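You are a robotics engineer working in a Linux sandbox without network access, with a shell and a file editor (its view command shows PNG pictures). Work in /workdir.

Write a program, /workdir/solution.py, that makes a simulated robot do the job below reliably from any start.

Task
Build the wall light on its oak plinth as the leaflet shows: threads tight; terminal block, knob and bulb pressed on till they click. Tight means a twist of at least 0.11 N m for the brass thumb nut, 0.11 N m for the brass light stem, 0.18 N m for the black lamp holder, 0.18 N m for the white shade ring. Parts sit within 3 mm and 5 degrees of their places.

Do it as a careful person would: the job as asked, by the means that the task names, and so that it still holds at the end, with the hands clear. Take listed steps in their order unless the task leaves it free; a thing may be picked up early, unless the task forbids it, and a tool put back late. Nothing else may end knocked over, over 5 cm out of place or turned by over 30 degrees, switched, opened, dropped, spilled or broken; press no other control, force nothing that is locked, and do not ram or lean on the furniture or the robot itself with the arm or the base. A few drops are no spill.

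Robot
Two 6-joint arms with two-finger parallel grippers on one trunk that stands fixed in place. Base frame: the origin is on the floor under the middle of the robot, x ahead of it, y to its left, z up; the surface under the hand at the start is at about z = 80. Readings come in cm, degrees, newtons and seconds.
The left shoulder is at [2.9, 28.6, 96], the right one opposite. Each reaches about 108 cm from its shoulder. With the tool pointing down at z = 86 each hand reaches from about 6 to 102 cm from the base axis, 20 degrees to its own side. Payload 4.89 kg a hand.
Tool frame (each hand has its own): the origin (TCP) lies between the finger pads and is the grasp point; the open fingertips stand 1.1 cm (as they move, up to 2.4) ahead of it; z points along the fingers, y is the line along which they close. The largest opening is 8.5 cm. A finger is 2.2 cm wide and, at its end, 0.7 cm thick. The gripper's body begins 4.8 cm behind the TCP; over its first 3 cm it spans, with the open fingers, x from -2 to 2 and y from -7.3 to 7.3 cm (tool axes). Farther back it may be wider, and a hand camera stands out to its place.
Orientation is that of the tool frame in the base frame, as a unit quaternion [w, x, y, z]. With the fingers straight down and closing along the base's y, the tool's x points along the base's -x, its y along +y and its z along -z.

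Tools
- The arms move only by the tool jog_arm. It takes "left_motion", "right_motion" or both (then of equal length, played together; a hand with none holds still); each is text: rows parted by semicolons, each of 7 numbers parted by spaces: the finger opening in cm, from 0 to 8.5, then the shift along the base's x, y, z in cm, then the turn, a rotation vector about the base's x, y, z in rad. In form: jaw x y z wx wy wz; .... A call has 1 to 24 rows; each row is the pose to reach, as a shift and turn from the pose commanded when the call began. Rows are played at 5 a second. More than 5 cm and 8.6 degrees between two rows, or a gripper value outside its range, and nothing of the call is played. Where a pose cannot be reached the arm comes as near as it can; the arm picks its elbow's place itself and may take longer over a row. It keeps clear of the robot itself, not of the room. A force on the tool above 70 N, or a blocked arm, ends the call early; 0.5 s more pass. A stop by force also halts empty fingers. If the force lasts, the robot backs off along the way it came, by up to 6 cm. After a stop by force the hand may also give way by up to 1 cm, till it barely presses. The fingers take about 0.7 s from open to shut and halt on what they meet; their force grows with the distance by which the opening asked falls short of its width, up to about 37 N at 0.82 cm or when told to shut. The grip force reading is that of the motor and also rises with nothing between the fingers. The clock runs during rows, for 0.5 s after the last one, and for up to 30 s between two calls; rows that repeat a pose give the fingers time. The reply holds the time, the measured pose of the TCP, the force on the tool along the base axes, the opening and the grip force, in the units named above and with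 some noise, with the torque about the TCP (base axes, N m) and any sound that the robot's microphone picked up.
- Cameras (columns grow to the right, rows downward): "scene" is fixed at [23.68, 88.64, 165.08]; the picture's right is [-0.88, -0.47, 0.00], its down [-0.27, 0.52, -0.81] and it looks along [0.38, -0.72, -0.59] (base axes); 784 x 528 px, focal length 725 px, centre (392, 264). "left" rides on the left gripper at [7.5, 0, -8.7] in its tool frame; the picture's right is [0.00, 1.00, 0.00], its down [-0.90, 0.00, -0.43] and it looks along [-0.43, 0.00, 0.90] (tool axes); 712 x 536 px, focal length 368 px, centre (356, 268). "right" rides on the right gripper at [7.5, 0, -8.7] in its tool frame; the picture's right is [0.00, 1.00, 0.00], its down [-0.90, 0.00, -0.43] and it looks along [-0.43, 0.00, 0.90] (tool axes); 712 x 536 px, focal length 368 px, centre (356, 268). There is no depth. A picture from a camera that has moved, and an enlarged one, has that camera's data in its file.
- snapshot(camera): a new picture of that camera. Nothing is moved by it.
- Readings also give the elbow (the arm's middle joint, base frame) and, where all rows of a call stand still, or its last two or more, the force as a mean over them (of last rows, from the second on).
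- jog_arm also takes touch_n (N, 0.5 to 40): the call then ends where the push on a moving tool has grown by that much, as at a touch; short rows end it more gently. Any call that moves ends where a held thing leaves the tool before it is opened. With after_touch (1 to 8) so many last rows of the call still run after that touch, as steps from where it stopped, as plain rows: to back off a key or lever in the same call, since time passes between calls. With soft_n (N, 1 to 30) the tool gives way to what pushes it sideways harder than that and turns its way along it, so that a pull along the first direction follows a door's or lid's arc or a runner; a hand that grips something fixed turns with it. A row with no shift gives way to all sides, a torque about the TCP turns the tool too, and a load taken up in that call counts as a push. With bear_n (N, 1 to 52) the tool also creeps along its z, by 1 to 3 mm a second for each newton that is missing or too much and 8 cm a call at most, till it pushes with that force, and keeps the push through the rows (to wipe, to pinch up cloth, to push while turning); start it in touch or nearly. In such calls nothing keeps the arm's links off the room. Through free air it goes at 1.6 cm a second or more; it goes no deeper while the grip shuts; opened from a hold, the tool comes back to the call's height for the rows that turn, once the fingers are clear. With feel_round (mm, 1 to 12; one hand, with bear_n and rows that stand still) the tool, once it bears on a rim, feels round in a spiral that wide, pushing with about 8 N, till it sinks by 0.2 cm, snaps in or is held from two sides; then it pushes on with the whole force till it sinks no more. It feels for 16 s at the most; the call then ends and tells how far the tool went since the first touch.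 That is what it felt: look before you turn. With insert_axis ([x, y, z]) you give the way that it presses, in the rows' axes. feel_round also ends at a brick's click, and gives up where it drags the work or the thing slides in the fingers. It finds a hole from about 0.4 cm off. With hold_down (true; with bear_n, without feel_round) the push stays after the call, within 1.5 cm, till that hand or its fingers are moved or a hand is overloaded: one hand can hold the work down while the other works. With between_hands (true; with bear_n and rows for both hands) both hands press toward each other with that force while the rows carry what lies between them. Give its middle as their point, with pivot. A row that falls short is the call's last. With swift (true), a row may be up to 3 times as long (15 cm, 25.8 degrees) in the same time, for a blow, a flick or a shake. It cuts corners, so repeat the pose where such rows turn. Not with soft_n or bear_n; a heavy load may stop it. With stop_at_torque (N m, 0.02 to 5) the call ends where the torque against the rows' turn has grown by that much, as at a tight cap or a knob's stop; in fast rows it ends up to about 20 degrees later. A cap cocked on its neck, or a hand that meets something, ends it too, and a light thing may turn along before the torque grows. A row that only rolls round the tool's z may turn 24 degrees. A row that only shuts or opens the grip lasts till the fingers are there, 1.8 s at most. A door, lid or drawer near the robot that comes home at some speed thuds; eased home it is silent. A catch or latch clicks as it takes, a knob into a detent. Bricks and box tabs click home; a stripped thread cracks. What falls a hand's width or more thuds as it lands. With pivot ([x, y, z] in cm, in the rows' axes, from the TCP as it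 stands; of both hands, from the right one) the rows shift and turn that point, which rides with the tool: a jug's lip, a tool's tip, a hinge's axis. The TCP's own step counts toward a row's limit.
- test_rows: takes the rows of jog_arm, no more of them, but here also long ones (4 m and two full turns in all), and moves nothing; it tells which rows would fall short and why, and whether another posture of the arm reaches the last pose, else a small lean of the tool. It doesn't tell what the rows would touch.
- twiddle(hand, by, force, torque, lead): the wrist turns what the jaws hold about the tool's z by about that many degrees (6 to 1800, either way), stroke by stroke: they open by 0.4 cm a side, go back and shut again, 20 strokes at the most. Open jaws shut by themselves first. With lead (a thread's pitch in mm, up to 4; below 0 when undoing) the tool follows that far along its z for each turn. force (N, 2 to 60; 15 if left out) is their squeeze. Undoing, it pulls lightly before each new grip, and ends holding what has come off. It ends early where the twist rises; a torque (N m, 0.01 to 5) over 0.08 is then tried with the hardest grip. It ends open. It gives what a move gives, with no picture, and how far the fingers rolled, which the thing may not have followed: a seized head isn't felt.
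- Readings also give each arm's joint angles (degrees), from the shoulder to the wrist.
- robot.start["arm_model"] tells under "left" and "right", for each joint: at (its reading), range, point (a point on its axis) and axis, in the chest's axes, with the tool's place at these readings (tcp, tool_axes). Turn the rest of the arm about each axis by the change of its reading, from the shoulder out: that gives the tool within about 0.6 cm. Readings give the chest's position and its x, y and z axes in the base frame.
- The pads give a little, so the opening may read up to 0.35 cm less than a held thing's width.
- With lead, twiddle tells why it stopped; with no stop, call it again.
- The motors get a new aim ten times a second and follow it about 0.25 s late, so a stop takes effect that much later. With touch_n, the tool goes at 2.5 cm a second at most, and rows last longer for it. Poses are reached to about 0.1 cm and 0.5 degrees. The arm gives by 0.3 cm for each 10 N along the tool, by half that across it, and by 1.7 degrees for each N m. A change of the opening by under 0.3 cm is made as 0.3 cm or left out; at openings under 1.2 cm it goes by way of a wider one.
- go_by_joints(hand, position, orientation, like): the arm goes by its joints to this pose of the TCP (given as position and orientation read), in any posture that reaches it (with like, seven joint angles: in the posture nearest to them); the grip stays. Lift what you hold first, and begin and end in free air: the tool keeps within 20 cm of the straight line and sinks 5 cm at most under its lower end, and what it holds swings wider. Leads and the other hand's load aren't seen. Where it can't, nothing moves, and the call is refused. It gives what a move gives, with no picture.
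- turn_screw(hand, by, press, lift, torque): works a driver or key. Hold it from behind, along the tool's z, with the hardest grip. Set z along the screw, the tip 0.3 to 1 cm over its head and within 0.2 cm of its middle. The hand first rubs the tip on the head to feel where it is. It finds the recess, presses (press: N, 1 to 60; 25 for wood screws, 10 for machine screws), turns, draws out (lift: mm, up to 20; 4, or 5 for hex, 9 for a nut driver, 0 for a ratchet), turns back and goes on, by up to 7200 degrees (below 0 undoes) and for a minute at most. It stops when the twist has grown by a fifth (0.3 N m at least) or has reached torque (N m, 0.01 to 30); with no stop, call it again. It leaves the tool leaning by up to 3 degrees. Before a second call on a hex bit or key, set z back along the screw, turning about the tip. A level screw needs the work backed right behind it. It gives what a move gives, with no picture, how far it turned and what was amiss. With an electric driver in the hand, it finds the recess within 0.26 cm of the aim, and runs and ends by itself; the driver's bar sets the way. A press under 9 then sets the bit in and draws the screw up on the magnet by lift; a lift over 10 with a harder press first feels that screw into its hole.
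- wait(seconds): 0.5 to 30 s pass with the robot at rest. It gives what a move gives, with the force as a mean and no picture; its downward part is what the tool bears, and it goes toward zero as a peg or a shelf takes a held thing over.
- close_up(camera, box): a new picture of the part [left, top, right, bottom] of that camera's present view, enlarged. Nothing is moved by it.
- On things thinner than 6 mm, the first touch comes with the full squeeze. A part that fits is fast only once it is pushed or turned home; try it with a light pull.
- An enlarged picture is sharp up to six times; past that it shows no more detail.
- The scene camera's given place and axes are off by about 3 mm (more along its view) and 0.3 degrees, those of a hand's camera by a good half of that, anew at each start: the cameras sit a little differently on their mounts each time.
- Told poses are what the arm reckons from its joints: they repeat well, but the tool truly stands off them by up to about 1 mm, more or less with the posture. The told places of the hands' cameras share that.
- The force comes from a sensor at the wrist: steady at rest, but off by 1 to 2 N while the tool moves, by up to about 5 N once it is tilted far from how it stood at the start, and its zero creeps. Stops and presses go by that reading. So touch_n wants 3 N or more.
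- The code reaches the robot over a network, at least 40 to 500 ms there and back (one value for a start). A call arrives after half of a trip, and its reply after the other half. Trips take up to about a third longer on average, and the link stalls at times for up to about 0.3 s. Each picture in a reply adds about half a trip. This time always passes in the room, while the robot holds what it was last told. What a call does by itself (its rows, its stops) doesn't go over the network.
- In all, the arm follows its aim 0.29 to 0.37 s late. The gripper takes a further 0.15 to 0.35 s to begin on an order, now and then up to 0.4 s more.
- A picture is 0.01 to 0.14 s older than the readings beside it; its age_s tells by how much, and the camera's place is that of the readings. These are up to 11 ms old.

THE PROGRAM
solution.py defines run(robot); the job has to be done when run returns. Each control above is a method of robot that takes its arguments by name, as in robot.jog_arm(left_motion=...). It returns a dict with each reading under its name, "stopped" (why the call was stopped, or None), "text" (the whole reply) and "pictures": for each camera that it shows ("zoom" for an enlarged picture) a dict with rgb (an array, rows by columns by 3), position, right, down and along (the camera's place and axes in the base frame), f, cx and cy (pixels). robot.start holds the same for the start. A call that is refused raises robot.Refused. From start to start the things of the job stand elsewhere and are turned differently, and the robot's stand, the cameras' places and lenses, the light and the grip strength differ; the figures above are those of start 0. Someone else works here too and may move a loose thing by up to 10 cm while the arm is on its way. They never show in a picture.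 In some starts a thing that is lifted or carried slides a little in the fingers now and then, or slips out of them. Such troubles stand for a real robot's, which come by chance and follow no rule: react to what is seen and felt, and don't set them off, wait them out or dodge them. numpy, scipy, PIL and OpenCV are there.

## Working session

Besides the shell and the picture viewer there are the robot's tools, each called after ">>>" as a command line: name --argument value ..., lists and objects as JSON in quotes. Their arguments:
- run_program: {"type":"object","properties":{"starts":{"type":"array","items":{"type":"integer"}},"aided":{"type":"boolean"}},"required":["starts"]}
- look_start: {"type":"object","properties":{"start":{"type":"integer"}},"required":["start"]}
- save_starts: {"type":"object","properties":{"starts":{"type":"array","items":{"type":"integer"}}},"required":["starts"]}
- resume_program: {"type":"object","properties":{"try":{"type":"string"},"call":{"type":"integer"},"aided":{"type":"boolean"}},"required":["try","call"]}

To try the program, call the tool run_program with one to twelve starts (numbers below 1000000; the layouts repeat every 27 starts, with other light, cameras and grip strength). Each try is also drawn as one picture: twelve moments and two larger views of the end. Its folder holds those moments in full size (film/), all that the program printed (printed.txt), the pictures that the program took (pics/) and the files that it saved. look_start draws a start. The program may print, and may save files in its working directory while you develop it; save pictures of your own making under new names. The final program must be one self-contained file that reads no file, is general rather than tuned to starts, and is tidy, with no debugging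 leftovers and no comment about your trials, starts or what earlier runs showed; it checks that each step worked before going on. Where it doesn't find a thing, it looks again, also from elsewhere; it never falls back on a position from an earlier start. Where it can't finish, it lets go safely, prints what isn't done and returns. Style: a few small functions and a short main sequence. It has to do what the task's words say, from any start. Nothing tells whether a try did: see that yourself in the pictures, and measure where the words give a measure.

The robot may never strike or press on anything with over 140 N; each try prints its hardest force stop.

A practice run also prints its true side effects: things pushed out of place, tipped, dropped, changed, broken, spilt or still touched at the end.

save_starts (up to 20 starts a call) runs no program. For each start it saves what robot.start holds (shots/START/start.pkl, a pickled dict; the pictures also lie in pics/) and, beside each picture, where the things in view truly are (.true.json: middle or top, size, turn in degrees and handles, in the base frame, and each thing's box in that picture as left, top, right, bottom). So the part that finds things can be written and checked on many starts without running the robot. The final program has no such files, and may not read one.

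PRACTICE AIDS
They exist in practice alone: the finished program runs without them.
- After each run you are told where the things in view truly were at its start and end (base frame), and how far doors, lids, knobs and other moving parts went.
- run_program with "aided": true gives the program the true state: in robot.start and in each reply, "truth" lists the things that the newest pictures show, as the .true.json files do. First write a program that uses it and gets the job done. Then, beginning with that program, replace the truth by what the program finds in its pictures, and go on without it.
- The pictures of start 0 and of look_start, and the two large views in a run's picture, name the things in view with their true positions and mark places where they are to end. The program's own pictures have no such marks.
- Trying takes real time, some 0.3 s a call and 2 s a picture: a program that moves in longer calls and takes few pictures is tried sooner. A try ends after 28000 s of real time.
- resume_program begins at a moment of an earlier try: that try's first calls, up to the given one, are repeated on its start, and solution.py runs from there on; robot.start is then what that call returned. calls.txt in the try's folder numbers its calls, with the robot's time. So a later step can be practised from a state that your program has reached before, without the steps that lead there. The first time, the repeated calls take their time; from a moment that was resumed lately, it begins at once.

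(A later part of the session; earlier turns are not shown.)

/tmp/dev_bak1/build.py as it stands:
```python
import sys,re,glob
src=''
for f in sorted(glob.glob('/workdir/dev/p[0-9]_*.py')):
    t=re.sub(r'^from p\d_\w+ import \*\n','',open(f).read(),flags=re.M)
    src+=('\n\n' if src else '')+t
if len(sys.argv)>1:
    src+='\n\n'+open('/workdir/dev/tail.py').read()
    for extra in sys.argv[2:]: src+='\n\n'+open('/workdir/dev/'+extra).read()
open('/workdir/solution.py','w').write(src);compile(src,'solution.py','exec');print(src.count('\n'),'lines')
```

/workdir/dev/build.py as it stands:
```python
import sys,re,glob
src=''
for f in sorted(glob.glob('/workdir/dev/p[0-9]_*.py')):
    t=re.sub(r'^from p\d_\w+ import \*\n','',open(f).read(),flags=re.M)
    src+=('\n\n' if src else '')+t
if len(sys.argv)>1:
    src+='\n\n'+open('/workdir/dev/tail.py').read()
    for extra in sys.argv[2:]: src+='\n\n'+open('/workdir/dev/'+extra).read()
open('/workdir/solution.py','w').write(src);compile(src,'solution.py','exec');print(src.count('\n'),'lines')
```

```bash
cd /workdir; ls; ls dev; python3 dev/lg.py 022 | sed -E 's/(TEST#[0-9]+ )+/TEST.. /g' | cut -c1-250 | head -120
```

```text
dev
lay.py
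pics
runs
shots
solution.py
start0
__pycache__
base.py
build.py
dbg.py
ed.py
ex.py
fix1.pkl
ld.py
lg.py
meas.py
mont.py
mount1.pkl
old
p1_geometry.py
p2_shapes.py
p3_vision.py
p4_hand.py
p5_find.py
p6_bench.py
p7_handle.py
p8_fit.py
plinths.json
rec.py
sv.py
t1.py
t_bias.py
t_bias2.py
t_bulb.py
t_cal.py
t_cand.py
t_cloud.py
t_clut.py
t_col.py
t_dist.py
t_ex.py
t_fing.py
t_fing2.py
t_fing3.py
t_fix.py
t_geo.py
t_geo2.py
t_geo3.py
t_geo4.py
t_id.py
t_id2.py
t_lamp.py
t_model.py
t_near.py
t_ortho.py
t_plan.py
t_plan2.py
t_rose.py
t_scene.py
t_scene2.py
t_settle.py
tail.py
tune.py
tune2.py
tw.py
x_fold.py
x_look.py
256 (layout 13) 
   block #2 t0: id0.65 L0 a0.62[-0.02,0.07,0.01] h0.28[-0.03,-0.01] PT0.13 v0.66/0.09 
   rose #80 t109: id0.56 L0 a0.69[-0.03,-0.08,0.01] h-0.02[0.04,-0.13] v0.61/0.01 
   nut1 #103 t140: id0.39 #109 examine it is not where it was seen! id0.81 L0 a0.51[0.14,0.01,-0.03] h0.47[0.01,0.04] TT0.10 v0.84/-0.04 
   nut2 #192 t290: id0.84 L0 a0.56[0.09,-0.15,-0.04] h0.43[0.07,0.09] TT0.02 v0.82/-0.02 
   knob #269 t427: id0.59 R0 a0.69[-0.,0.09,0.02] h0.04[0.04,-0.02] PT-0.09 v0.67/-0.05 
   stem #296 t464: id0.64 L80* id0.58 L0 a0.55[0.04,-0.09,-0.05] h0.48[0.02,0.05] TT0.13 v0.69/0.1 
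   cup #366 t591: id0.74 L0 a0.54[-0.06,-0.,0.06] h-0.02[-0.02,0.01] v0.74/-0.04 
   holder #389 t623: id0.67 L0 a0.52[0.01,-0.02,-0.,] h0.36[0.05,-0.03] TT0.16 v0.66/-0.06 
   shade #446 t721: id0.65 R0 a0.49[0.07,-0.02,-0.07] h-0.18[0.03,0.07] v0.50/-0.04 
   ring #471 t758: id0.58 L0 a0.61[-0.06,0.,-0.04] h0.62[-0.01,0.02] TT0.20 v0.55/0.06 
   bulb #521 t847: id0.83 R-10 a0.51[0.08,-0.01,-0.08] h0.12[0.03,-0.01] PT0.01 v0.75/0.04 
   end #550 t892 r1862
258 (layout 15) 
   block #2 t0: id0.72 L0 a0.62[-0.01,-0.1,0.07] h0.25[0.01,-0.09] PT0.13 v0.64/0.17 
   rose #81 t115: id0.56 L0 a0.71[0.03,-0.04,0.04] h0.03[0.01,0.01] v0.51/0.05 
   nut1 #104 t148: id0.27 #110 examine it is not where it was seen! id0.75 L-10* id0.85 L0 a0.60[0.01,-0.02,0.05] h0.51[0.03,0.02] TT0.10 v0.82/0.03 
   nut2 #204 t330: id0.73 L70* id0.85 L0 a0.54[0.13,-0.12,0.04] h0.50[0.12,0.09] TT0.12 v0.79/0.11 
   knob #285 t485: id0.70 L0 a0.74[-0.19,0.17,0.07] h0.11[0.05,-0.02] PT-0.01 v0.70/0.01 
   stem #309 t518: id0.64 L80* id0.59 L0 a0.56[0.06,-0.11,0.03] h0.50[0.06,0.02] TT0.11 v0.67/0.17 
   cup #378 t647: id0.75 L0 a0.56[-0.05,0.03,0.1,] h0.01[-0.04,0.,] v0.73/0.04 
   holder #401 t678: id0.64 L0 a0.50[0.04,-0.04,-0.08] h0.40[0.04,-0.03] TT0.06 v0.64/0. 
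   shade #460 t783: id0.75 R0 a0.53[0.05,0.06,0.04] h-0.30[0.02,-0.09] v0.62/0.06 
   ring #487 t821: id0.58 L0 a0.62[-0.05,-0.04,0.03] h0.70[0.02,0.,] TT0.17 v0.55/0.11 
   bulb #538 t917: id0.73 R-25 a0.60[0.03,0.05,0.01] h0.20[0.04,-0.,] PT0.05 v0.70/0.07 
   end #566 t960 r1974
259 (layout 16) 
   block #2 t0: id0.62 L0 a0.68[0.02,-0.06,0.02] h0.22[-0.01,-0.01] PT0.14 v0.69/0.16 
   rose #80 t113: id0.58 L0 a0.74[-0.01,-0.11,0.02] h0.03[-0.02,-0.05] v0.56/0.07 
   nut1 #103 t146: id0.80 L0 a0.49[0.02,0.,0.04] h0.51[0.04,0.,] TT0.10 v0.84/0.06 
   nut2 #175 t284: id0.82 L0 a0.58[0.06,-0.06,0.03] h0.53[0.1,0.06] TT0.05 v0.83/0.08 
   knob #250 t426: id0.67 R0 a0.74[-0.1,0.24,0.06] h0.15[0.01,-0.01] PT-0.01 v0.75/0.05 
   stem #277 t466: id0.67 L80* id0.61 L0 a0.61[0.2,-0.3,0.04] h0.48[0.03,0.03] TT0.08 v0.70/0.17 
   cup #347 t596: id0.78 L0 a0.61[-0.02,-0.02,0.1,] h0.03[-0.02,0.02] v0.76/0.03 
   holder #370 t629: id0.68 R0 a0.53[0.03,0.15,0.01] h0.48[0.02,0.04] TT0.08 v0.71/0.07 
   shade #424 t730: id0.79 R0 a0.59[-0.01,0.02,0.05] h0.00[0.02,-0.02] v0.63/0.1 
   ring #448 t766: id0.63 R0 a0.65[-0.04,-0.,0.06] h0.74[0.,,-0.01] TT0.24 v0.67/0.13 
   bulb #500 t862: id0.87 R0 a0.61[-0.01,0.01,0.05] h0.22[-0.04,0.,] PT0.09 v0.88/0.11 
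   end #527 t907 r1912
264 (layout 21) 
   block #2 t0: id0.65 L-10* id0.59 R0 a0.63[0.03,0.13,0.02] h0.27[0.05,-0.01] PT0.17 v0.69/0.15 
   rose #100 t174: id0.50 L0 a0.67[-0.04,0.05,0.03] h-0.02[-0.02,0.,] v0.57/0.02 
   nut1 #126 t223: id0.78 L0 a0.44[0.06,0.05,-0.02] h0.49[-0.03,-0.02] TT0.10 v0.77/0.03 
   nut2 #212 t408: id0.79 L0 a0.51[0.1,-0.06,0.,] h0.38[0.05,0.11] TT0.06 v0.77/0.03 
   knob #292 t587: id0.63 L0 a0.73[-0.01,0.08,0.05] h0.04[-0.05,-0.,] PT-0.08 v0.70/-0.03 
   stem #316 t627: id0.70 L70* id0.56 L0 a0.48[0.05,-0.1,-0.02] h0.41[0.02,0.05] TT0.09 v0.62/0.06 
   cup #385 t780: id0.72 L0 a0.53[-0.11,0.01,0.08] h-0.03[-0.06,-0.04] v0.70/-0.01 
   holder #408 t819: id0.64 R0 a0.57[0.05,-0.06,0.04] h0.38[-0.04,-0.03] TT0.12 v0.69/-0.03 
   shade #462 t937: id0.76 R0 a0.53[0.05,-0.04,-0.06] h-0.35[-0.04,-0.08] v0.49/-0.12 
   ring #485 t978: id0.60 R0 a0.58[-0.01,0.,-0.04] h0.68[-0.03,-0.01] TT0.16 v0.58/0.07 
   bulb #536 t1086: id0.76 L-25 a0.52[0.06,-0.02,-0.05] h0.14[0.03,-0.02] PT0.01 v0.66/0.01 
   end #565 t1147 r2386
266 (layout 23) 
   block #2 t0: id0.65 L0 a0.59[0.05,0.05,0.01] h0.22[-0.06,-0.02] PT0.11 v0.67/0.09 
   rose #80 t112: id0.54 L0 a0.67[0.01,-0.05,-0.01] h-0.03[-0.01,-0.01] v0.52/-0.01 
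   nut1 #103 t145: id0.29 #109 examine it is not where it was seen! id0.83 L0 a0.61[0.03,-0.03,-0.03] h0.46[0.01,-0.04] TF0.03 TF0.04 TT0.09 v0.79/0.02 
   nut2 #257 t396: id0.84 L0 a0.56[0.06,-0.12,-0.02] h0.47[0.08,0.06] TT0.04 v0.78/0.01 
   knob #339 t548: id0.44 #347 best_grasp there is no room to grip it! id0.73 R0 a0.67[0.05,0.07,0.04] h0.07[0.02,-0.02] PT-0.15 v0.71/-0.04 
   stem #377 t599: id0.67 L80* id0.57 L0 a0.52[0.06,-0.07,-0.02] h0.52[0.04,0.08] TT0.07 v0.68/0.09 
   cup #447 t736: id0.68 L0 a0.50[-0.04,-0.,0.06] h-0.01[0.02,-0.02] v0.66/-0.04 
   holder #470 t766: id0.63 R0 a0.58[-0.02,0.,0.04] h0.36[0.04,0.04] TT0.09 v0.66/-0.06 
   shade #526 t871: id0.69 R0 a0.45[-0.02,0.03,-0.03] h-0.33[-0.01,-0.02] v0.51/-0.11 
   ring #549 t904: id0.61 R0* id0.56 L0 a0.61[0.02,-0.01,-0.05] h0.66[-0.01,0.,] TT0.20 v0.55/0.06 
   bulb #615 t1021: id0.65 R-10 a0.54[-0.01,0.01,-0.04] h0.10[0.,,0.01] PT-0.03 v0.76/0.02 
   end #643 t1068 r2313
267 (layout 24) 
   block #2 t0: id0.65 L0 a0.63[0.04,-0.,0.02] h0.26[0.01,0.02] PT0.15 v0.65/0.16 
   rose #80 t106: id0.56 L0 a0.64[-0.02,-0.02,-0.04] h0.04[-0.08,-0.04] v0.55/0. 
   nut1 #103 t140: id0.83 L0 a0.46[0.03,-0.05,0.05] h0.49[0.09,-0.,] TT0.13 v0.82/0.02 
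   nut2 #174 t276: id0.81 L0 a0.55[0.01,-0.08,0.01] h0.46[0.06,0.07] TT0.02 v0.79/0.06 
   knob #245 t413: id0.66 L0 a0.75[-0.14,0.18,0.04] h0.06[0.02,-0.05] PT-0.05 v0.76/-0.04 
   stem #269 t447: id0.65 L80* id0.59 L0 a0.57[0.25,-0.19,-0.,] h0.51[0.03,0.04] TT0.07 v0.63/0.1 
   cup #338 t575: id0.72 L0 a0.45[-0.03,-0.06,0.05] h0.01[0.04,-0.02] v0.66/-0.01 
   holder #361 t607: id0.65 R0 a0.59[-0.06,0.1,0.04] h0.37[0.01,0.,] TT0.09 v0.70/-0.04 
   shade #415 t709: id0.76 R0 a0.52[-0.02,-0.01,-0.05] h0.12[0.05,0.03] v0.53/-0.07 
   ring #441 t749: id0.58 R0* id0.57 L0 a0.66[0.04,-0.04,0.,] h0.67[-0.01,-0.,] TT0.20 v0.55/0.11 
   bulb #509 t869: id0.70 R-25 a0.63[-0.,-0.,-0.07] h0.05[0.02,-0.02] PT-0.03 v0.59/-0. 
   end #537 t916 r1845
269 (layout 26) 
   block #2 t0: id0.74 L0 a0.62[-0.2,-0.,0.04] h0.24[-0.05,-0.03] PT0.11 v0.67/0.14 
   rose #80 t133: id0.56 L0 a0.70[-0.04,-0.05,0.04] h0.02[-0.04,-0.13] v0.57/0.03 
   nut1 #103 t174: id0.78 L0 a0.49[0.05,0.03,0.04] h0.50[-0.,,0.05] TT0.07 v0.83/0.02 
   nut2 #174 t328: id0.78 L0 a0.58[0.1,-0.03,0.03] h0.47[0.03,0.03] TT0.08 v0.82/0.04 
   knob #242 t480: id0.67 R0 a0.77[0.07,-0.05,-0.02] h0.09[0.01,-0.01] PT-0.11 v0.72/-0.09 
   stem #268 t525: id0.67 L80* id0.60 L0 a0.58[0.01,-0.03,0.01] h0.48[0.,,0.05] TT0.14 v0.60/0.17 
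   cup #343 t690: id0.01 #349 examine it is not where it was seen! id0.74 L0 a0.47[-0.04,-0.04,0.06] h0.02[-0.01,-0.05] v0.63/0. 
   holder #378 t745: id0.67 R0 a0.62[0.02,-0.06,0.01] h0.31[0.,-0.] TT0.17 v0.69/-0.09 
   shade #431 t860: id0.77 R0 a0.51[-0.05,-0.05,-0.05] h-0.37[0.07,-0.03] v0.55/-0.06 
   ring #456 t904: id0.61 R0* id0.59 L0 a0.62[-0.06,0.14,0.01] h0.66[0.,0.] TT0.25 v0.56/0.12 
   bulb #523 t1038: id0.85 R-10 a0.57[0.08,-0.08,-0.08] h0.07[0.05,0.,] PT-0.04 v0.77/-0.02 
   end #551 t1090 r2137
272 (layout 2) 
   block #2 t0: id0.69 L0 a0.61[-0.07,-0.06,-0.02] h0.20[-0.02,-0.,] PT0.06 v0.67/0.09 
   rose #80 t116: id0.57 L0 #92 pick the fingers did not find it! id0.52 L0 a0.53[0.,-0.01,-0.1,] h-0.06[0.02,-0.06] v0.52/-0.07 
   nut1 #121 t175: id0.80 L0 a0.46[0.01,0.05,-0.05] h0.43[0.02,0.,] TT0.08 v0.84/-0.05 
   nut2 #197 t326: id0.80 L-20* id0.76 L0 a0.54[0.07,-0.09,-0.06] h0.39[0.01,0.03] TT0.09 v0.77/-0.01 
   knob #301 t513: id0.64 R0 a0.75[-0.,0.05,0.,] h0.04[0.01,-0.03] PT-0.09 v0.73/-0.04 
   stem #327 t553: id0.63 L-90* id0.61 L80* id0.58 L0 a0.57[0.08,-0.13,-0.06] h0.44[0.03,0.03] TT0.07 v0.63/0.06 
   cup #417 t722: id0.71 L0 a0.44[-0.08,-0.04,0.02] h-0.05[0.,,0.02] v0.64/-0.06 
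   holder #440 t753: id0.63 R0 a0.56[-0.04,0.01,0.04] h0.35[0.07,0.01] TT0.14 v0.70/-0.06 
   shade #494 t857: id0.76 R0 a0.54[0.06,0.02,-0.05] h0.08[-0.,,-0.09] v0.51/-0.03 
   ring #519 t895: id0.57 L-10* id0.57 L0 a0.60[0.01,0.01,-0.06] h0.63[0.03,0.02] TT0.21 v0.55/0.02 
   bulb #587 t1014: id0.68 R-10 a0.58[-0.04,0.04,-0.05] h0.09[0.02,-0.,] PT-0.03 v0.76/-0.01 
   end #615 t1062 r2188
```

```bash
cd /workdir; python3 dev/build.py; wc solution.py; sed -n 1,420p solution.py
```

```text
1318 lines
 1318  8719 67833 solution.py
"""Builds the wall light on its oak plinth.

Lengths are in cm and angles in degrees. A pose is a 4 x 4 matrix; a part's own frame has
its origin in the middle of its foot and z along its axis.
"""
import contextlib
import functools
import itertools
from collections import namedtuple

import cv2
import numpy as np
from scipy import ndimage
from scipy.linalg import block_diag
from scipy.spatial import cKDTree
from scipy.spatial.transform import Rotation

TABLE = 80.0


class Mishap(Exception):
    """Something went wrong that a new attempt may mend."""


# ---------------------------------------------------------------- poses

X, Y, Z = np.eye(3)


def unit(v):
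    return v / np.maximum(np.linalg.norm(v, axis=-1, keepdims=True), 1e-9)


def pose(place=(0, 0, 0), axes=np.eye(3)):
    out = np.eye(4)
    out[:3, :3], out[:3, 3] = axes, place
    return out


def turn(axis, degrees):
    return pose(axes=Rotation.from_rotvec(np.multiply(axis, np.radians(degrees))).as_matrix())


def inv(frame):
    return np.linalg.inv(frame)


def carry(frame, points):
    return np.asarray(points, float) @ frame[:3, :3].T + frame[:3, 3]


def shifted(frame, by):
    return pose(by) @ frame


def turned(frame, about, axis, degrees):
    return pose(about) @ turn(axis, degrees) @ shifted(frame, -about)


def angle(a, b):
    return np.degrees(np.arccos(np.clip(unit(a) @ unit(b), -1, 1)))


def heading(v):
    return np.degrees(np.arctan2(v[1], v[0]))


def apart(a, b):
    """The distance and the angle between two poses."""
    miss = inv(a) @ b
    return np.linalg.norm(miss[:3, 3]), np.degrees(np.arccos(np.clip(np.trace(miss) / 2 - 1, -1, 1)))


# ---------------------------------------------------------------- shapes


def line_points(a, b):
    """Points along an edge, and the piece of it that each stands for."""
    count = int(np.clip(np.linalg.norm(b - a) / 0.12, 2, 30))
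    return a + (np.arange(count)[:, None] + 0.5) / count * (b - a), np.tile((b - a) / count, (count, 1))


def circle_points(centre, radius, normal=Z):
    count = int(np.clip(2 * np.pi * radius / 0.12, 16, 90))
    t = np.linspace(0, 2 * np.pi, count, endpoint=False)[:, None]
    u = unit(np.cross(normal, X if abs(normal[0]) < 0.9 else Y))
    v = np.cross(normal, u)
    return centre + radius * (np.cos(t) * u + np.sin(t) * v), (np.cos(t) * v - np.sin(t) * u) * 2 * np.pi * radius / count


class Turned:
    """A solid of revolution; its (radius, height) outline runs from the foot's middle to the top's."""

    def __init__(self, outline, at=(0, 0, 0)):
        self.outline, self.at = np.array(outline, float), np.array(at, float)
        radius, height = self.outline.max(0)
        self.low, self.high = self.at - [radius, radius, 0], self.at + [radius, radius, height]
        self.section = np.zeros((int(radius * 50) + 3, int(height * 50) + 3), np.uint8)
        cv2.fillPoly(self.section, [np.round(self.outline[:, ::-1] * 50 + [1, 0]).astype(np.int32)], 1)
        self.section = cv2.erode(self.section, np.ones((3, 3), np.uint8))
        self.rims = [circle_points(self.at + z * Z, r) for r, z in self.outline if r > 0]
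        self.skin = np.vstack([circle_points(self.at + z * Z, r)[0][::2] for a, b in zip(self.outline, self.outline[1:])
                               for r, z in np.linspace(a, b, 2 + int(np.linalg.norm(b - a) / 0.4))])

    def holds(self, points):
        p = points - self.at
        r = np.minimum(np.hypot(p[..., 0], p[..., 1]) * 50 + 0.5, self.section.shape[0] - 1)
        z = np.clip(p[..., 2] * 50 + 1.5, 0, self.section.shape[1] - 1)
        return self.section[r.astype(int), z.astype(int)] > 0

    def edges(self, eye):
        found, eye = list(self.rims), eye - self.at
        for (r0, z0), (r1, z1) in zip(self.outline, self.outline[1:]):
            if z1 - z0 > 0.15:
                cos = (r0 + (r1 - r0) / (z1 - z0) * (eye[2] - z0)) / max(np.hypot(*eye[:2]), 1e-6)
                for side in (-1, 1) if abs(cos) < 1 else ():
                    t = np.arctan2(eye[1], eye[0]) + side * np.arccos(cos)
                    out = np.array([np.cos(t), np.sin(t), 0])
                    found.append(line_points(self.at + r0 * out + z0 * Z, self.at + r1 * out + z1 * Z))
        return found


class Ball(Turned):
    def __init__(self, radius, centre):
        t = np.linspace(0, np.pi, 19)
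        super().__init__(radius * np.column_stack([np.sin(t), 1 - np.cos(t)]), centre - radius * Z)
        self.radius, self.centre = radius, centre

    def edges(self, eye):
        sine, normal = self.radius / np.linalg.norm(eye - self.centre), unit(eye - self.centre)
        return [circle_points(self.centre + self.radius * sine * normal, self.radius * np.sqrt(1 - sine ** 2), normal)]


class Box:
    def __init__(self, size, at):
        self.low, self.high = np.subtract(at, np.multiply(size, [0.5, 0.5, 0])), np.add(at, np.multiply(size, [0.5, 0.5, 1]))
        self.lines = [line_points(a, b) for a, b in itertools.combinations(corners(self), 2) if np.count_nonzero(a - b) == 1]

    @property
    def skin(self):
        grid = np.stack(np.meshgrid(*[np.linspace(a, b, 2 + int((b - a) / 0.4)) for a, b in zip(self.low, self.high)]), -1)
        return grid[~self.holds(grid)]

    def holds(self, points):
        return ((points > self.low + 0.02) & (points < self.high - 0.02)).all(-1)

    def edges(self, eye):
        return self.lines


class Marks:
    """Straight edges that hide nothing."""

    def __init__(self, ends):
        ends = np.array(ends, float)
        self.low, self.high, self.lines = ends.min((0, 1)), ends.max((0, 1)), [line_points(a, b) for a, b in ends]

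    def holds(self, points):
        return np.zeros(points.shape[:-1], bool)

    def edges(self, eye):
        return self.lines


class Shape:
    """A rigid group of solids; its middle is that of its ball if it has one."""

    def __init__(self, *solids):
        self.solids = solids
        self.low, self.high = np.min([s.low for s in solids], 0), np.max([s.high for s in solids], 0)
        self.middle = getattr(solids[-1], "centre", (self.low + self.high) / 2)
        self.size = np.linalg.norm(self.high - self.low) / 2

    def skin(self):
        return np.vstack([solid.skin for solid in self.solids])

    def hides(self, points, eye):
        """Which of the points this shape screens from the eye."""
        hidden, rays = np.zeros(len(points), bool), unit(eye - points) + 1e-9
        for solid in self.solids:
            a, b = (solid.low - points) / rays, (solid.high - points) / rays
            near, far = np.maximum(np.minimum(a, b).max(1), 0.03), np.maximum(a, b).min(1)
            test = np.flatnonzero((far > near) & ~hidden)
            steps = near[test, None] + (far - near)[test, None] * np.linspace(0.01, 0.99, 48)
            hidden[test] = solid.holds(points[test, None] + steps[..., None] * rays[test, None]).any(1)
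        return hidden

    def edges(self, eye):
        """Points on the edges and outlines that the eye sees, and the pieces that they stand for."""
        points, pieces = map(np.vstack, zip(*[e for solid in self.solids for e in solid.edges(eye)]))
        seen = ~self.hides(points, eye)
        return points[seen], pieces[seen]


def corners(shape, margin=0.0):
    return np.array(list(itertools.product(*zip(shape.low - margin, shape.high + margin))))


# ---------------------------------------------------------------- the kit

STUD, DIMMER, BOARD_TOP, PLINTH_TOP = 3.6, -8.73, 0.9, 3.1
SIGNS = list(itertools.product((-1, 1), repeat=2))
STUDS = [Turned([(0, 0), (0.25, 0), (0.25, 3.68), (0.15, 3.78), (0, 3.78)], (x, 0, 0)) for x in (-STUD, STUD)]
SHAPES = dict(
    block=Shape(Box((2.94, 1.8, 1.22), (0, 0, 0)), *[Box((0.66, 1.4, 0.18), (x, 0, 1.3)) for x in (-0.9, 0, 0.9)]),
    rose=Shape(Turned([(0, 0), (5.5, 0), (5.5, 2.28), (5.2, 2.6), (1.2, 2.6), (1.2, 3.97), (0.48, 3.97), (0.48, 4.75), (0.4, 5), (0, 5)]),
               *[Turned([(0, 0), (0.32, 0), (0, 0.01)], (x, 0, 2.6)) for x in (-STUD, STUD)]),
    nut=Shape(Turned([(0, 1.2), (0.27, 1.2), (0.27, 0), (0.8, 0), (0.8, 1.4), (0.5, 1.7), (0, 1.7)])),
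    knob=Shape(Turned([(0, 1.2), (0.32, 1.2), (0.32, 0), (1.4, 0), (1.4, 1.5), (1.2, 1.7), (0, 1.7)])),
    stem=Shape(Turned([(0, 1.1), (0.53, 1.1), (0.53, 0.1), (0.63, 0), (0.89, 0), (0.89, 5.43), (0.8, 5.51), (0.43, 5.51),
                       (0.43, 6.67), (0, 6.67)])),
    cup=Shape(Turned([(0.55, 0), (2.2, 0.2), (2.2, 1.3), (2.09, 1.3), (2.09, 0.3), (0.55, 0.18)])),
    holder=Shape(Turned([(0, 1.1), (0.53, 1.1), (0.53, 0), (1.4, 0), (1.4, 2.2), (2, 2.2), (2, 2.5), (1.4, 2.5), (1.4, 4.2),
                         (1.25, 4.5), (0.91, 4.5), (0.8, 4.37), (0.8, 3.3), (0, 3.3)])),
    shade=Shape(Turned([(1.47, 0), (7.02, 1.38), (7.2, 3), (7.06, 3), (6.9, 1.47), (1.47, 0.08)])),
    ring=Shape(Turned([(1.45, 0), (2.1, 0), (2.1, 1.1), (2, 1.2), (1.45, 1.2)])),
    bulb=Shape(Turned([(0, 0), (0.64, 0), (0.76, 0.12), (0.76, 1.4), (1.1, 1.4), (1.1, 2.2), (0, 2.2)]), Ball(2.25, 4.15 * Z)),
    bracket=Shape(Box((8.8, 2.6, 0.15), (0, 0, 0)), *STUDS, *[Box((0.16, 1.8, 0.6), (x, 0, 0.15)) for x in (-1.66, 1.66)],
                  *[Box((1.0, 0.16, 0.45), (0, y, 0.15)) for y in (-1.06, 1.06)]),
    shaft=Shape(Turned([(0, 0), (0.88, 0), (0.88, 0.3), (0.3, 0.3), (0.3, 1.4), (0.2, 1.5), (0, 1.5)])),
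    plinth=Shape(Box((18, 13, 2.2), (-2.5, 0, -2.2)), Box((8.8, 2.6, 0.15), (0, 0, 0)),
                 *[Box((1, 4, 0.9), (9.6 * a - 2.5, 5.6 * b, -2.2)) for a, b in SIGNS],
                 *[Box((3, 1, 0.9), (7.6 * a - 2.5, 7.1 * b, -2.2)) for a, b in SIGNS]),
    board=Shape(Box((62, 28, 0.9), (-2.5, 0, -3.1))),
    stands=Shape(Box((3, 3, 1.1), (-22.7, 9.45, -2.2)), Box((1, 1, 1.1), (24.55, 3.5, -2.2))),
)

# The lamp's frame lies on the plinth's top under the stem, with x pointing away from the dimmer.
PLACES = dict(board=(0, 0, 0), stands=(0, 0, 0), plinth=(0, 0, 0), bracket=(0, 0, 0), shaft=(DIMMER, 0, 0), block=(0, 0, 0.15),
              rose=(0, 0, 0), nut1=(STUD, 0, 2.6), nut2=(-STUD, 0, 2.6), knob=(DIMMER, 0, 0.35), stem=(0, 0, 4.0), cup=(0, 0, 9.5),
              holder=(0, 0, 9.7), shade=(0, 0, 12.2), ring=(0, 0, 12.35), bulb=(0, 0, 12.95))
STEPS = "block", "rose", "nut1", "nut2", "knob", "stem", "cup", "holder", "shade", "ring", "bulb"

# width: between the fingers; tips: the fingertips' height over the foot in a grip from above;
# sides: their possible heights in a grip from the side, and depth: how far they then reach past the axis;
# base: what the part goes on; entry, rest: the foot's height over its place where it meets the base, and where it stops unforced.
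Part = namedtuple("Part", "width tips sides depth base entry rest clicks pitch torque", defaults=(False, 0, 0))
PARTS = dict(
    block=Part(1.8, 0.6, (1.15, 0.3), 0.4, "bracket", 0.6, 0.15, clicks=True),
    rose=Part(2.4, 2.8, (), 0, "bracket", 1.5, 0),
    nut=Part(1.6, 0.6, (1.25, 0.4), 0.2, "rose", 1.2, 0.45, pitch=0.08, torque=0.11),
    knob=Part(2.8, 0.5, (1.25, 0.4), 0.5, "shaft", 1.15, 0.15, clicks=True),
    stem=Part(1.8, 2.8, (4.3, 3.1, 1.8), 0.3, "rose", 1.0, 0.35, pitch=0.1, torque=0.11),
    cup=Part(4.4, 0.35, (1.1, 0.3), 0.5, "stem", 1.2, 0),
    holder=Part(2.8, 2.8, (3.8, 0.9), 0.4, "stem", 1.0, 0.4, pitch=0.1, torque=0.18),
    shade=Part(0.45, 1.7, (), 0, "holder", 2.0, 0),
    ring=Part(4.2, 0.35, (1.1, 0.1), 0.5, "holder", 1.85, 0.6, pitch=0.2, torque=0.18),
    bulb=Part(4.5, 3.0, (4.15,), 1.1, "holder", 1.25, 0.15, clicks=True),
)
KEYED = "block", "rose", "bracket", "plinth"
RIM_FLARE = 6.5


def kind(label):
    return label.rstrip("12")


# ---------------------------------------------------------------- fitting shapes to pictures

Match = namedtuple("Match", "pose score length")


class View:
    """A picture, its camera's pose, and the shapes (with their poses) that may stand in the way."""

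    def __init__(self, rgb, camera, f, centre, screens=()):
        self.rgb, self.camera, self.f, self.centre, self.screens = rgb, camera, f, np.asarray(centre), list(screens)
        self.eye, self.blurred = camera[:3, 3], {}

    def behind(self, screens):
        """The same view with more things in the way."""
        view = View(self.rgb, self.camera, self.f, self.centre, self.screens + screens)
        view.blurred = self.blurred
        return view

    def project(self, points):
        local = (points - self.eye) @ self.camera[:3, :3]
        depth = np.maximum(local[..., 2], 1e-3)
        return self.centre + self.f * local[..., :2] / depth[..., None], depth

    def shows(self, points):
        pixels, depth = self.project(points)
        seen = (depth > 1) & (pixels > 2).all(-1) & (pixels < np.subtract(self.rgb.shape[1::-1], 3)).all(-1)
        for shape, frame in self.screens:
            seen[seen] = ~shape.hides(carry(inv(frame), points[seen]), carry(inv(frame), self.eye))
        return seen

    def edges(self, shape, frame):
        points, pieces = shape.edges(carry(inv(frame), self.eye))
        return carry(frame, points), pieces @ frame[:3, :3].T

    def sample(self, pixels, blur):
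        """Brightness, redness and yellowness, on a log scale, at the pixels."""
        level = max(0, int(round(2 * np.log2(max(blur, 0.1) / 0.8))))
        if level not in self.blurred:
            r, g, b = np.log(cv2.GaussianBlur(self.rgb.astype(np.float32), (0, 0), 0.8 * 2 ** (level / 2)) + 20).transpose(2, 0, 1)
            self.blurred[level] = np.dstack([(r + g + b) / 3, r - g, (r + g) / 2 - b])
        return cv2.remap(self.blurred[level], pixels.astype(np.float32), None, cv2.INTER_LINEAR, borderMode=cv2.BORDER_REPLICATE)


def edge_offsets(view, shape, frame, reach):
    """For each seen edge point: how it moves with the pose, the picture's edges nearby, their strengths, and its length."""
    points, pieces = view.edges(shape, frame)
    seen = view.shows(points)
    if seen.sum() < 8:
        return np.zeros((0, 6)), np.zeros((0, 4)), np.zeros((0, 4)), np.zeros((0, 1))
    points, pieces = points[seen], pieces[seen]
    pixels, depth = view.project(points)
    across = np.cross(pieces, unit(points - view.eye))
    length, across = np.linalg.norm(across, axis=1, keepdims=True), unit(across)
    way = unit((view.project(points + 0.1 * pieces)[0] - pixels)[:, ::-1] * [1, -1])
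    scale = ((view.project(points + 0.01 * across)[0] - pixels) * way).sum(1) / 0.01
    step = max(reach / 12, 0.7 * np.median(depth) / view.f)
    offsets = np.arange(-14, 15) * step
    strip = view.sample(pixels[:, None] + (way * scale[:, None])[:, None] * offsets[:, None], 0.7 * step * np.median(abs(scale)))
    slope = np.linalg.norm(strip[:, 2:] - strip[:, :-2], axis=2)
    left, mid, right = slope[:, :-2], slope[:, 1:-1], slope[:, 2:]
    peaks = np.where((mid >= left) & (mid > right), mid, 0)
    places = offsets[2:-2] + step * np.clip(0.5 * (left - right) / np.minimum(left - 2 * mid + right, -1e-6), -0.5, 0.5)
    best = np.argsort(-peaks, axis=1)[:, :4]
    peaks, places = np.take_along_axis(peaks, best, 1), np.take_along_axis(places, best, 1)
    growth = np.hstack([across, np.cross(points - carry(frame, shape.middle), across)])
    return growth, places, peaks ** 2 / (peaks ** 2 + 0.06 ** 2) * (0.6 + 0.4 * peaks / (peaks[:, :1] + 1e-6)), length


def fit(views, shape, guess, play, reach=0.5, finest=0.1, wobble=0.02):
    """The shape's pose near the guess, the share of its edges that the views confirm, and the length of those edges.

    The rows of play are the independent ways (shift in cm, turn in rad) by which the guess may be off;
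    wobble is how far each camera may stand from its told place.
    """
    count, rng = len(play), np.random.default_rng(0)
    frame, drift = guess, np.zeros(count + 3 * len(views))
    for stage, reach in enumerate(np.geomspace(reach, finest, 1 + int(np.ceil(np.log(reach / finest) / np.log(2.2))))):
        found = [edge_offsets(v, shape, shifted(frame, wobble * d), reach) for v, d in zip(views, drift[count:].reshape(-1, 3))]
        growth, places, strength, length = map(np.vstack, zip(*found))
        if len(growth) < 20:
            return Match(guess, 0.0, 0.0)
        growth = np.hstack([growth @ play.T, wobble * block_diag(*[f[0][:, :3] for f in found])])
        steps = rng.normal(size=(24 if stage == 0 else 8, len(drift))) * np.minimum(1, 0.4 * reach / (abs(growth).max(0) + 1e-9))
        steps[0], steps[:, count:] = 0, 0
        for width in np.geomspace(reach / 3.5, reach / 6, 6):
            miss = places - (steps @ growth.T)[..., None]
            match = strength * length / length.sum() * np.exp(-0.5 * (miss / width) ** 2)
            weight, pull = match.max(2), (match * miss).sum(2) / (match.sum(2) + 1e-12)
            stiffness = width ** 2 / 60
            normal = (growth.T * weight[:, None]) @ growth + stiffness * np.eye(len(drift))
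            steps += np.linalg.solve(normal, ((weight * pull) @ growth - stiffness * (drift + steps))[..., None])[..., 0]
        best = np.argmax(weight.sum(1) - ((drift + steps) ** 2).sum(1) / 120)
        drift += steps[best]
        move, middle = steps[best, :count] @ play, carry(frame, shape.middle)
        frame = shifted(turned(frame, middle, move[3:], np.degrees(1)), move[:3])
    return Match(frame, weight[best].sum(), length.sum())


def freedom(shift, degrees, axes=np.eye(3), lever=np.zeros(3)):
    """The play for fit: shifts along, and turns about, the three axes; the lever leads from the pivot to the shape's middle."""
    shifts, turns = axes.T * np.reshape(shift, (-1, 1)), axes.T * np.radians(np.reshape(degrees, (-1, 1)))
    rows = np.block([[shifts, np.zeros((3, 3))], [np.cross(turns, lever), turns]])
    return rows[rows.any(1)]


def edge_field(view, middle, step, half):
    """Edge strength in eight directions on a square of cells, step cm wide, and a function that tells a point's cell."""
    centre, depth = view.project(middle)
    cell = step * view.f / depth
    down, right = np.gradient(view.sample(centre + cell * np.mgrid[-half:half + 1, -half:half + 1].T, 0.6 * cell), axis=(0, 1))
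    slopes = np.array([np.linalg.norm(np.cos(t) * down - np.sin(t) * right, axis=2) for t in np.arange(8) * np.pi / 8], np.float32)
    crisp = np.maximum(slopes - np.roll(slopes, 4, 0), 0) ** 2
    return crisp / (crisp + 0.035 ** 2), lambda points: (view.project(points)[0] - centre) / cell


def search(views, shape, attitudes, middle, span):
    """The shape in each attitude at its best place around the middle."""
    step = max(shape.size / 22, 0.07)
    shifts = np.mgrid[-span:span:step, -span:span:step, -span:span:2 * step].reshape(3, -1).T
    roam, rim, fields, found = int(2 * span / step), int(1.7 * shape.size / step), [], []
    for view in views:
        field, cells = edge_field(view, middle, step, roam + rim)
        windows = np.lib.stride_tricks.sliding_window_view(field, (2 * roam + 1,) * 2, (1, 2))
        fields.append((view, windows, cells, np.clip(cells(middle + shifts) + roam, 0, 2 * roam).round().astype(int).T))
    for attitude in attitudes:
        frame, total, length = pose(middle) @ attitude @ pose(-shape.middle), 0, 1
        for view, windows, cells, (column, row) in fields:
            points, pieces = (a[::2] for a in view.edges(shape, frame))
            way = cells(points + pieces) - cells(points)
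            x, y = np.clip(cells(points) + rim, 0, 2 * rim).round().astype(int).T
            lengths, directions = np.linalg.norm(way, axis=1), np.round(np.arctan2(way[:, 1], way[:, 0]) * 8 / np.pi).astype(int) % 8
            total = total + np.tensordot(lengths.astype(np.float32), windows[directions, y, x], 1)[row, column]
            length += lengths.sum()
        total = total * (carry(frame, shape.skin)[:, 2].min() + shifts[:, 2] > TABLE - 0.5)
        found.append(Match(shifted(frame, shifts[total.argmax()]), total.max() / length, length))
    return found


def merit(match, greed=0.4):
    """Ranks rival poses: well confirmed edges count, and by greed so does explaining more of them."""
    return (match.score - 0.15) * match.length ** greed


def attitudes(name, tilts):
    """Ways in which a thing may be turned as it rests."""
    spins = dict(plinth=range(0, 360, 8), block=range(0, 180, 15)).get(name, [0])
    return [turn(Z, way) @ turn(Y, tilt) @ turn(Z, spin) for tilt in tilts for spin in (spins if tilt != 90 else {0, 90} & {*spins})
            for way in np.linspace(0, 360, max(1, round(24 * np.sin(np.radians(tilt)))), endpoint=False)]


def identify(views, name, middle, span, tilts, rivals=5, finest=0.1, wobble=0.02, greed=0.4):
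    """The best pose of a thing that lies within span of the middle, tilted about as much as one of the tilts."""
    shape, tried, rank = SHAPES[name], [], functools.partial(merit, greed=greed)
    axes = [0, 2] if name in KEYED else [2]
    for frame, _, _ in sorted(search(views, shape, attitudes(name, tilts), middle, span), key=rank, reverse=True):
        if len(tried) < rivals and all(max(angle(frame[:3, k], other[:3, k]) for k in axes) > 22 for other in tried):
            tried.append(frame)
    swing = 8 * (len(tilts) > 1)
    return max((fit(views, shape, frame, freedom(0.4, (swing, swing, 8 * (name in KEYED)), frame[:3, :3]),
                    max(shape.size / 7, 2.5 * finest), finest, wobble) for frame in tried), key=rank)
```

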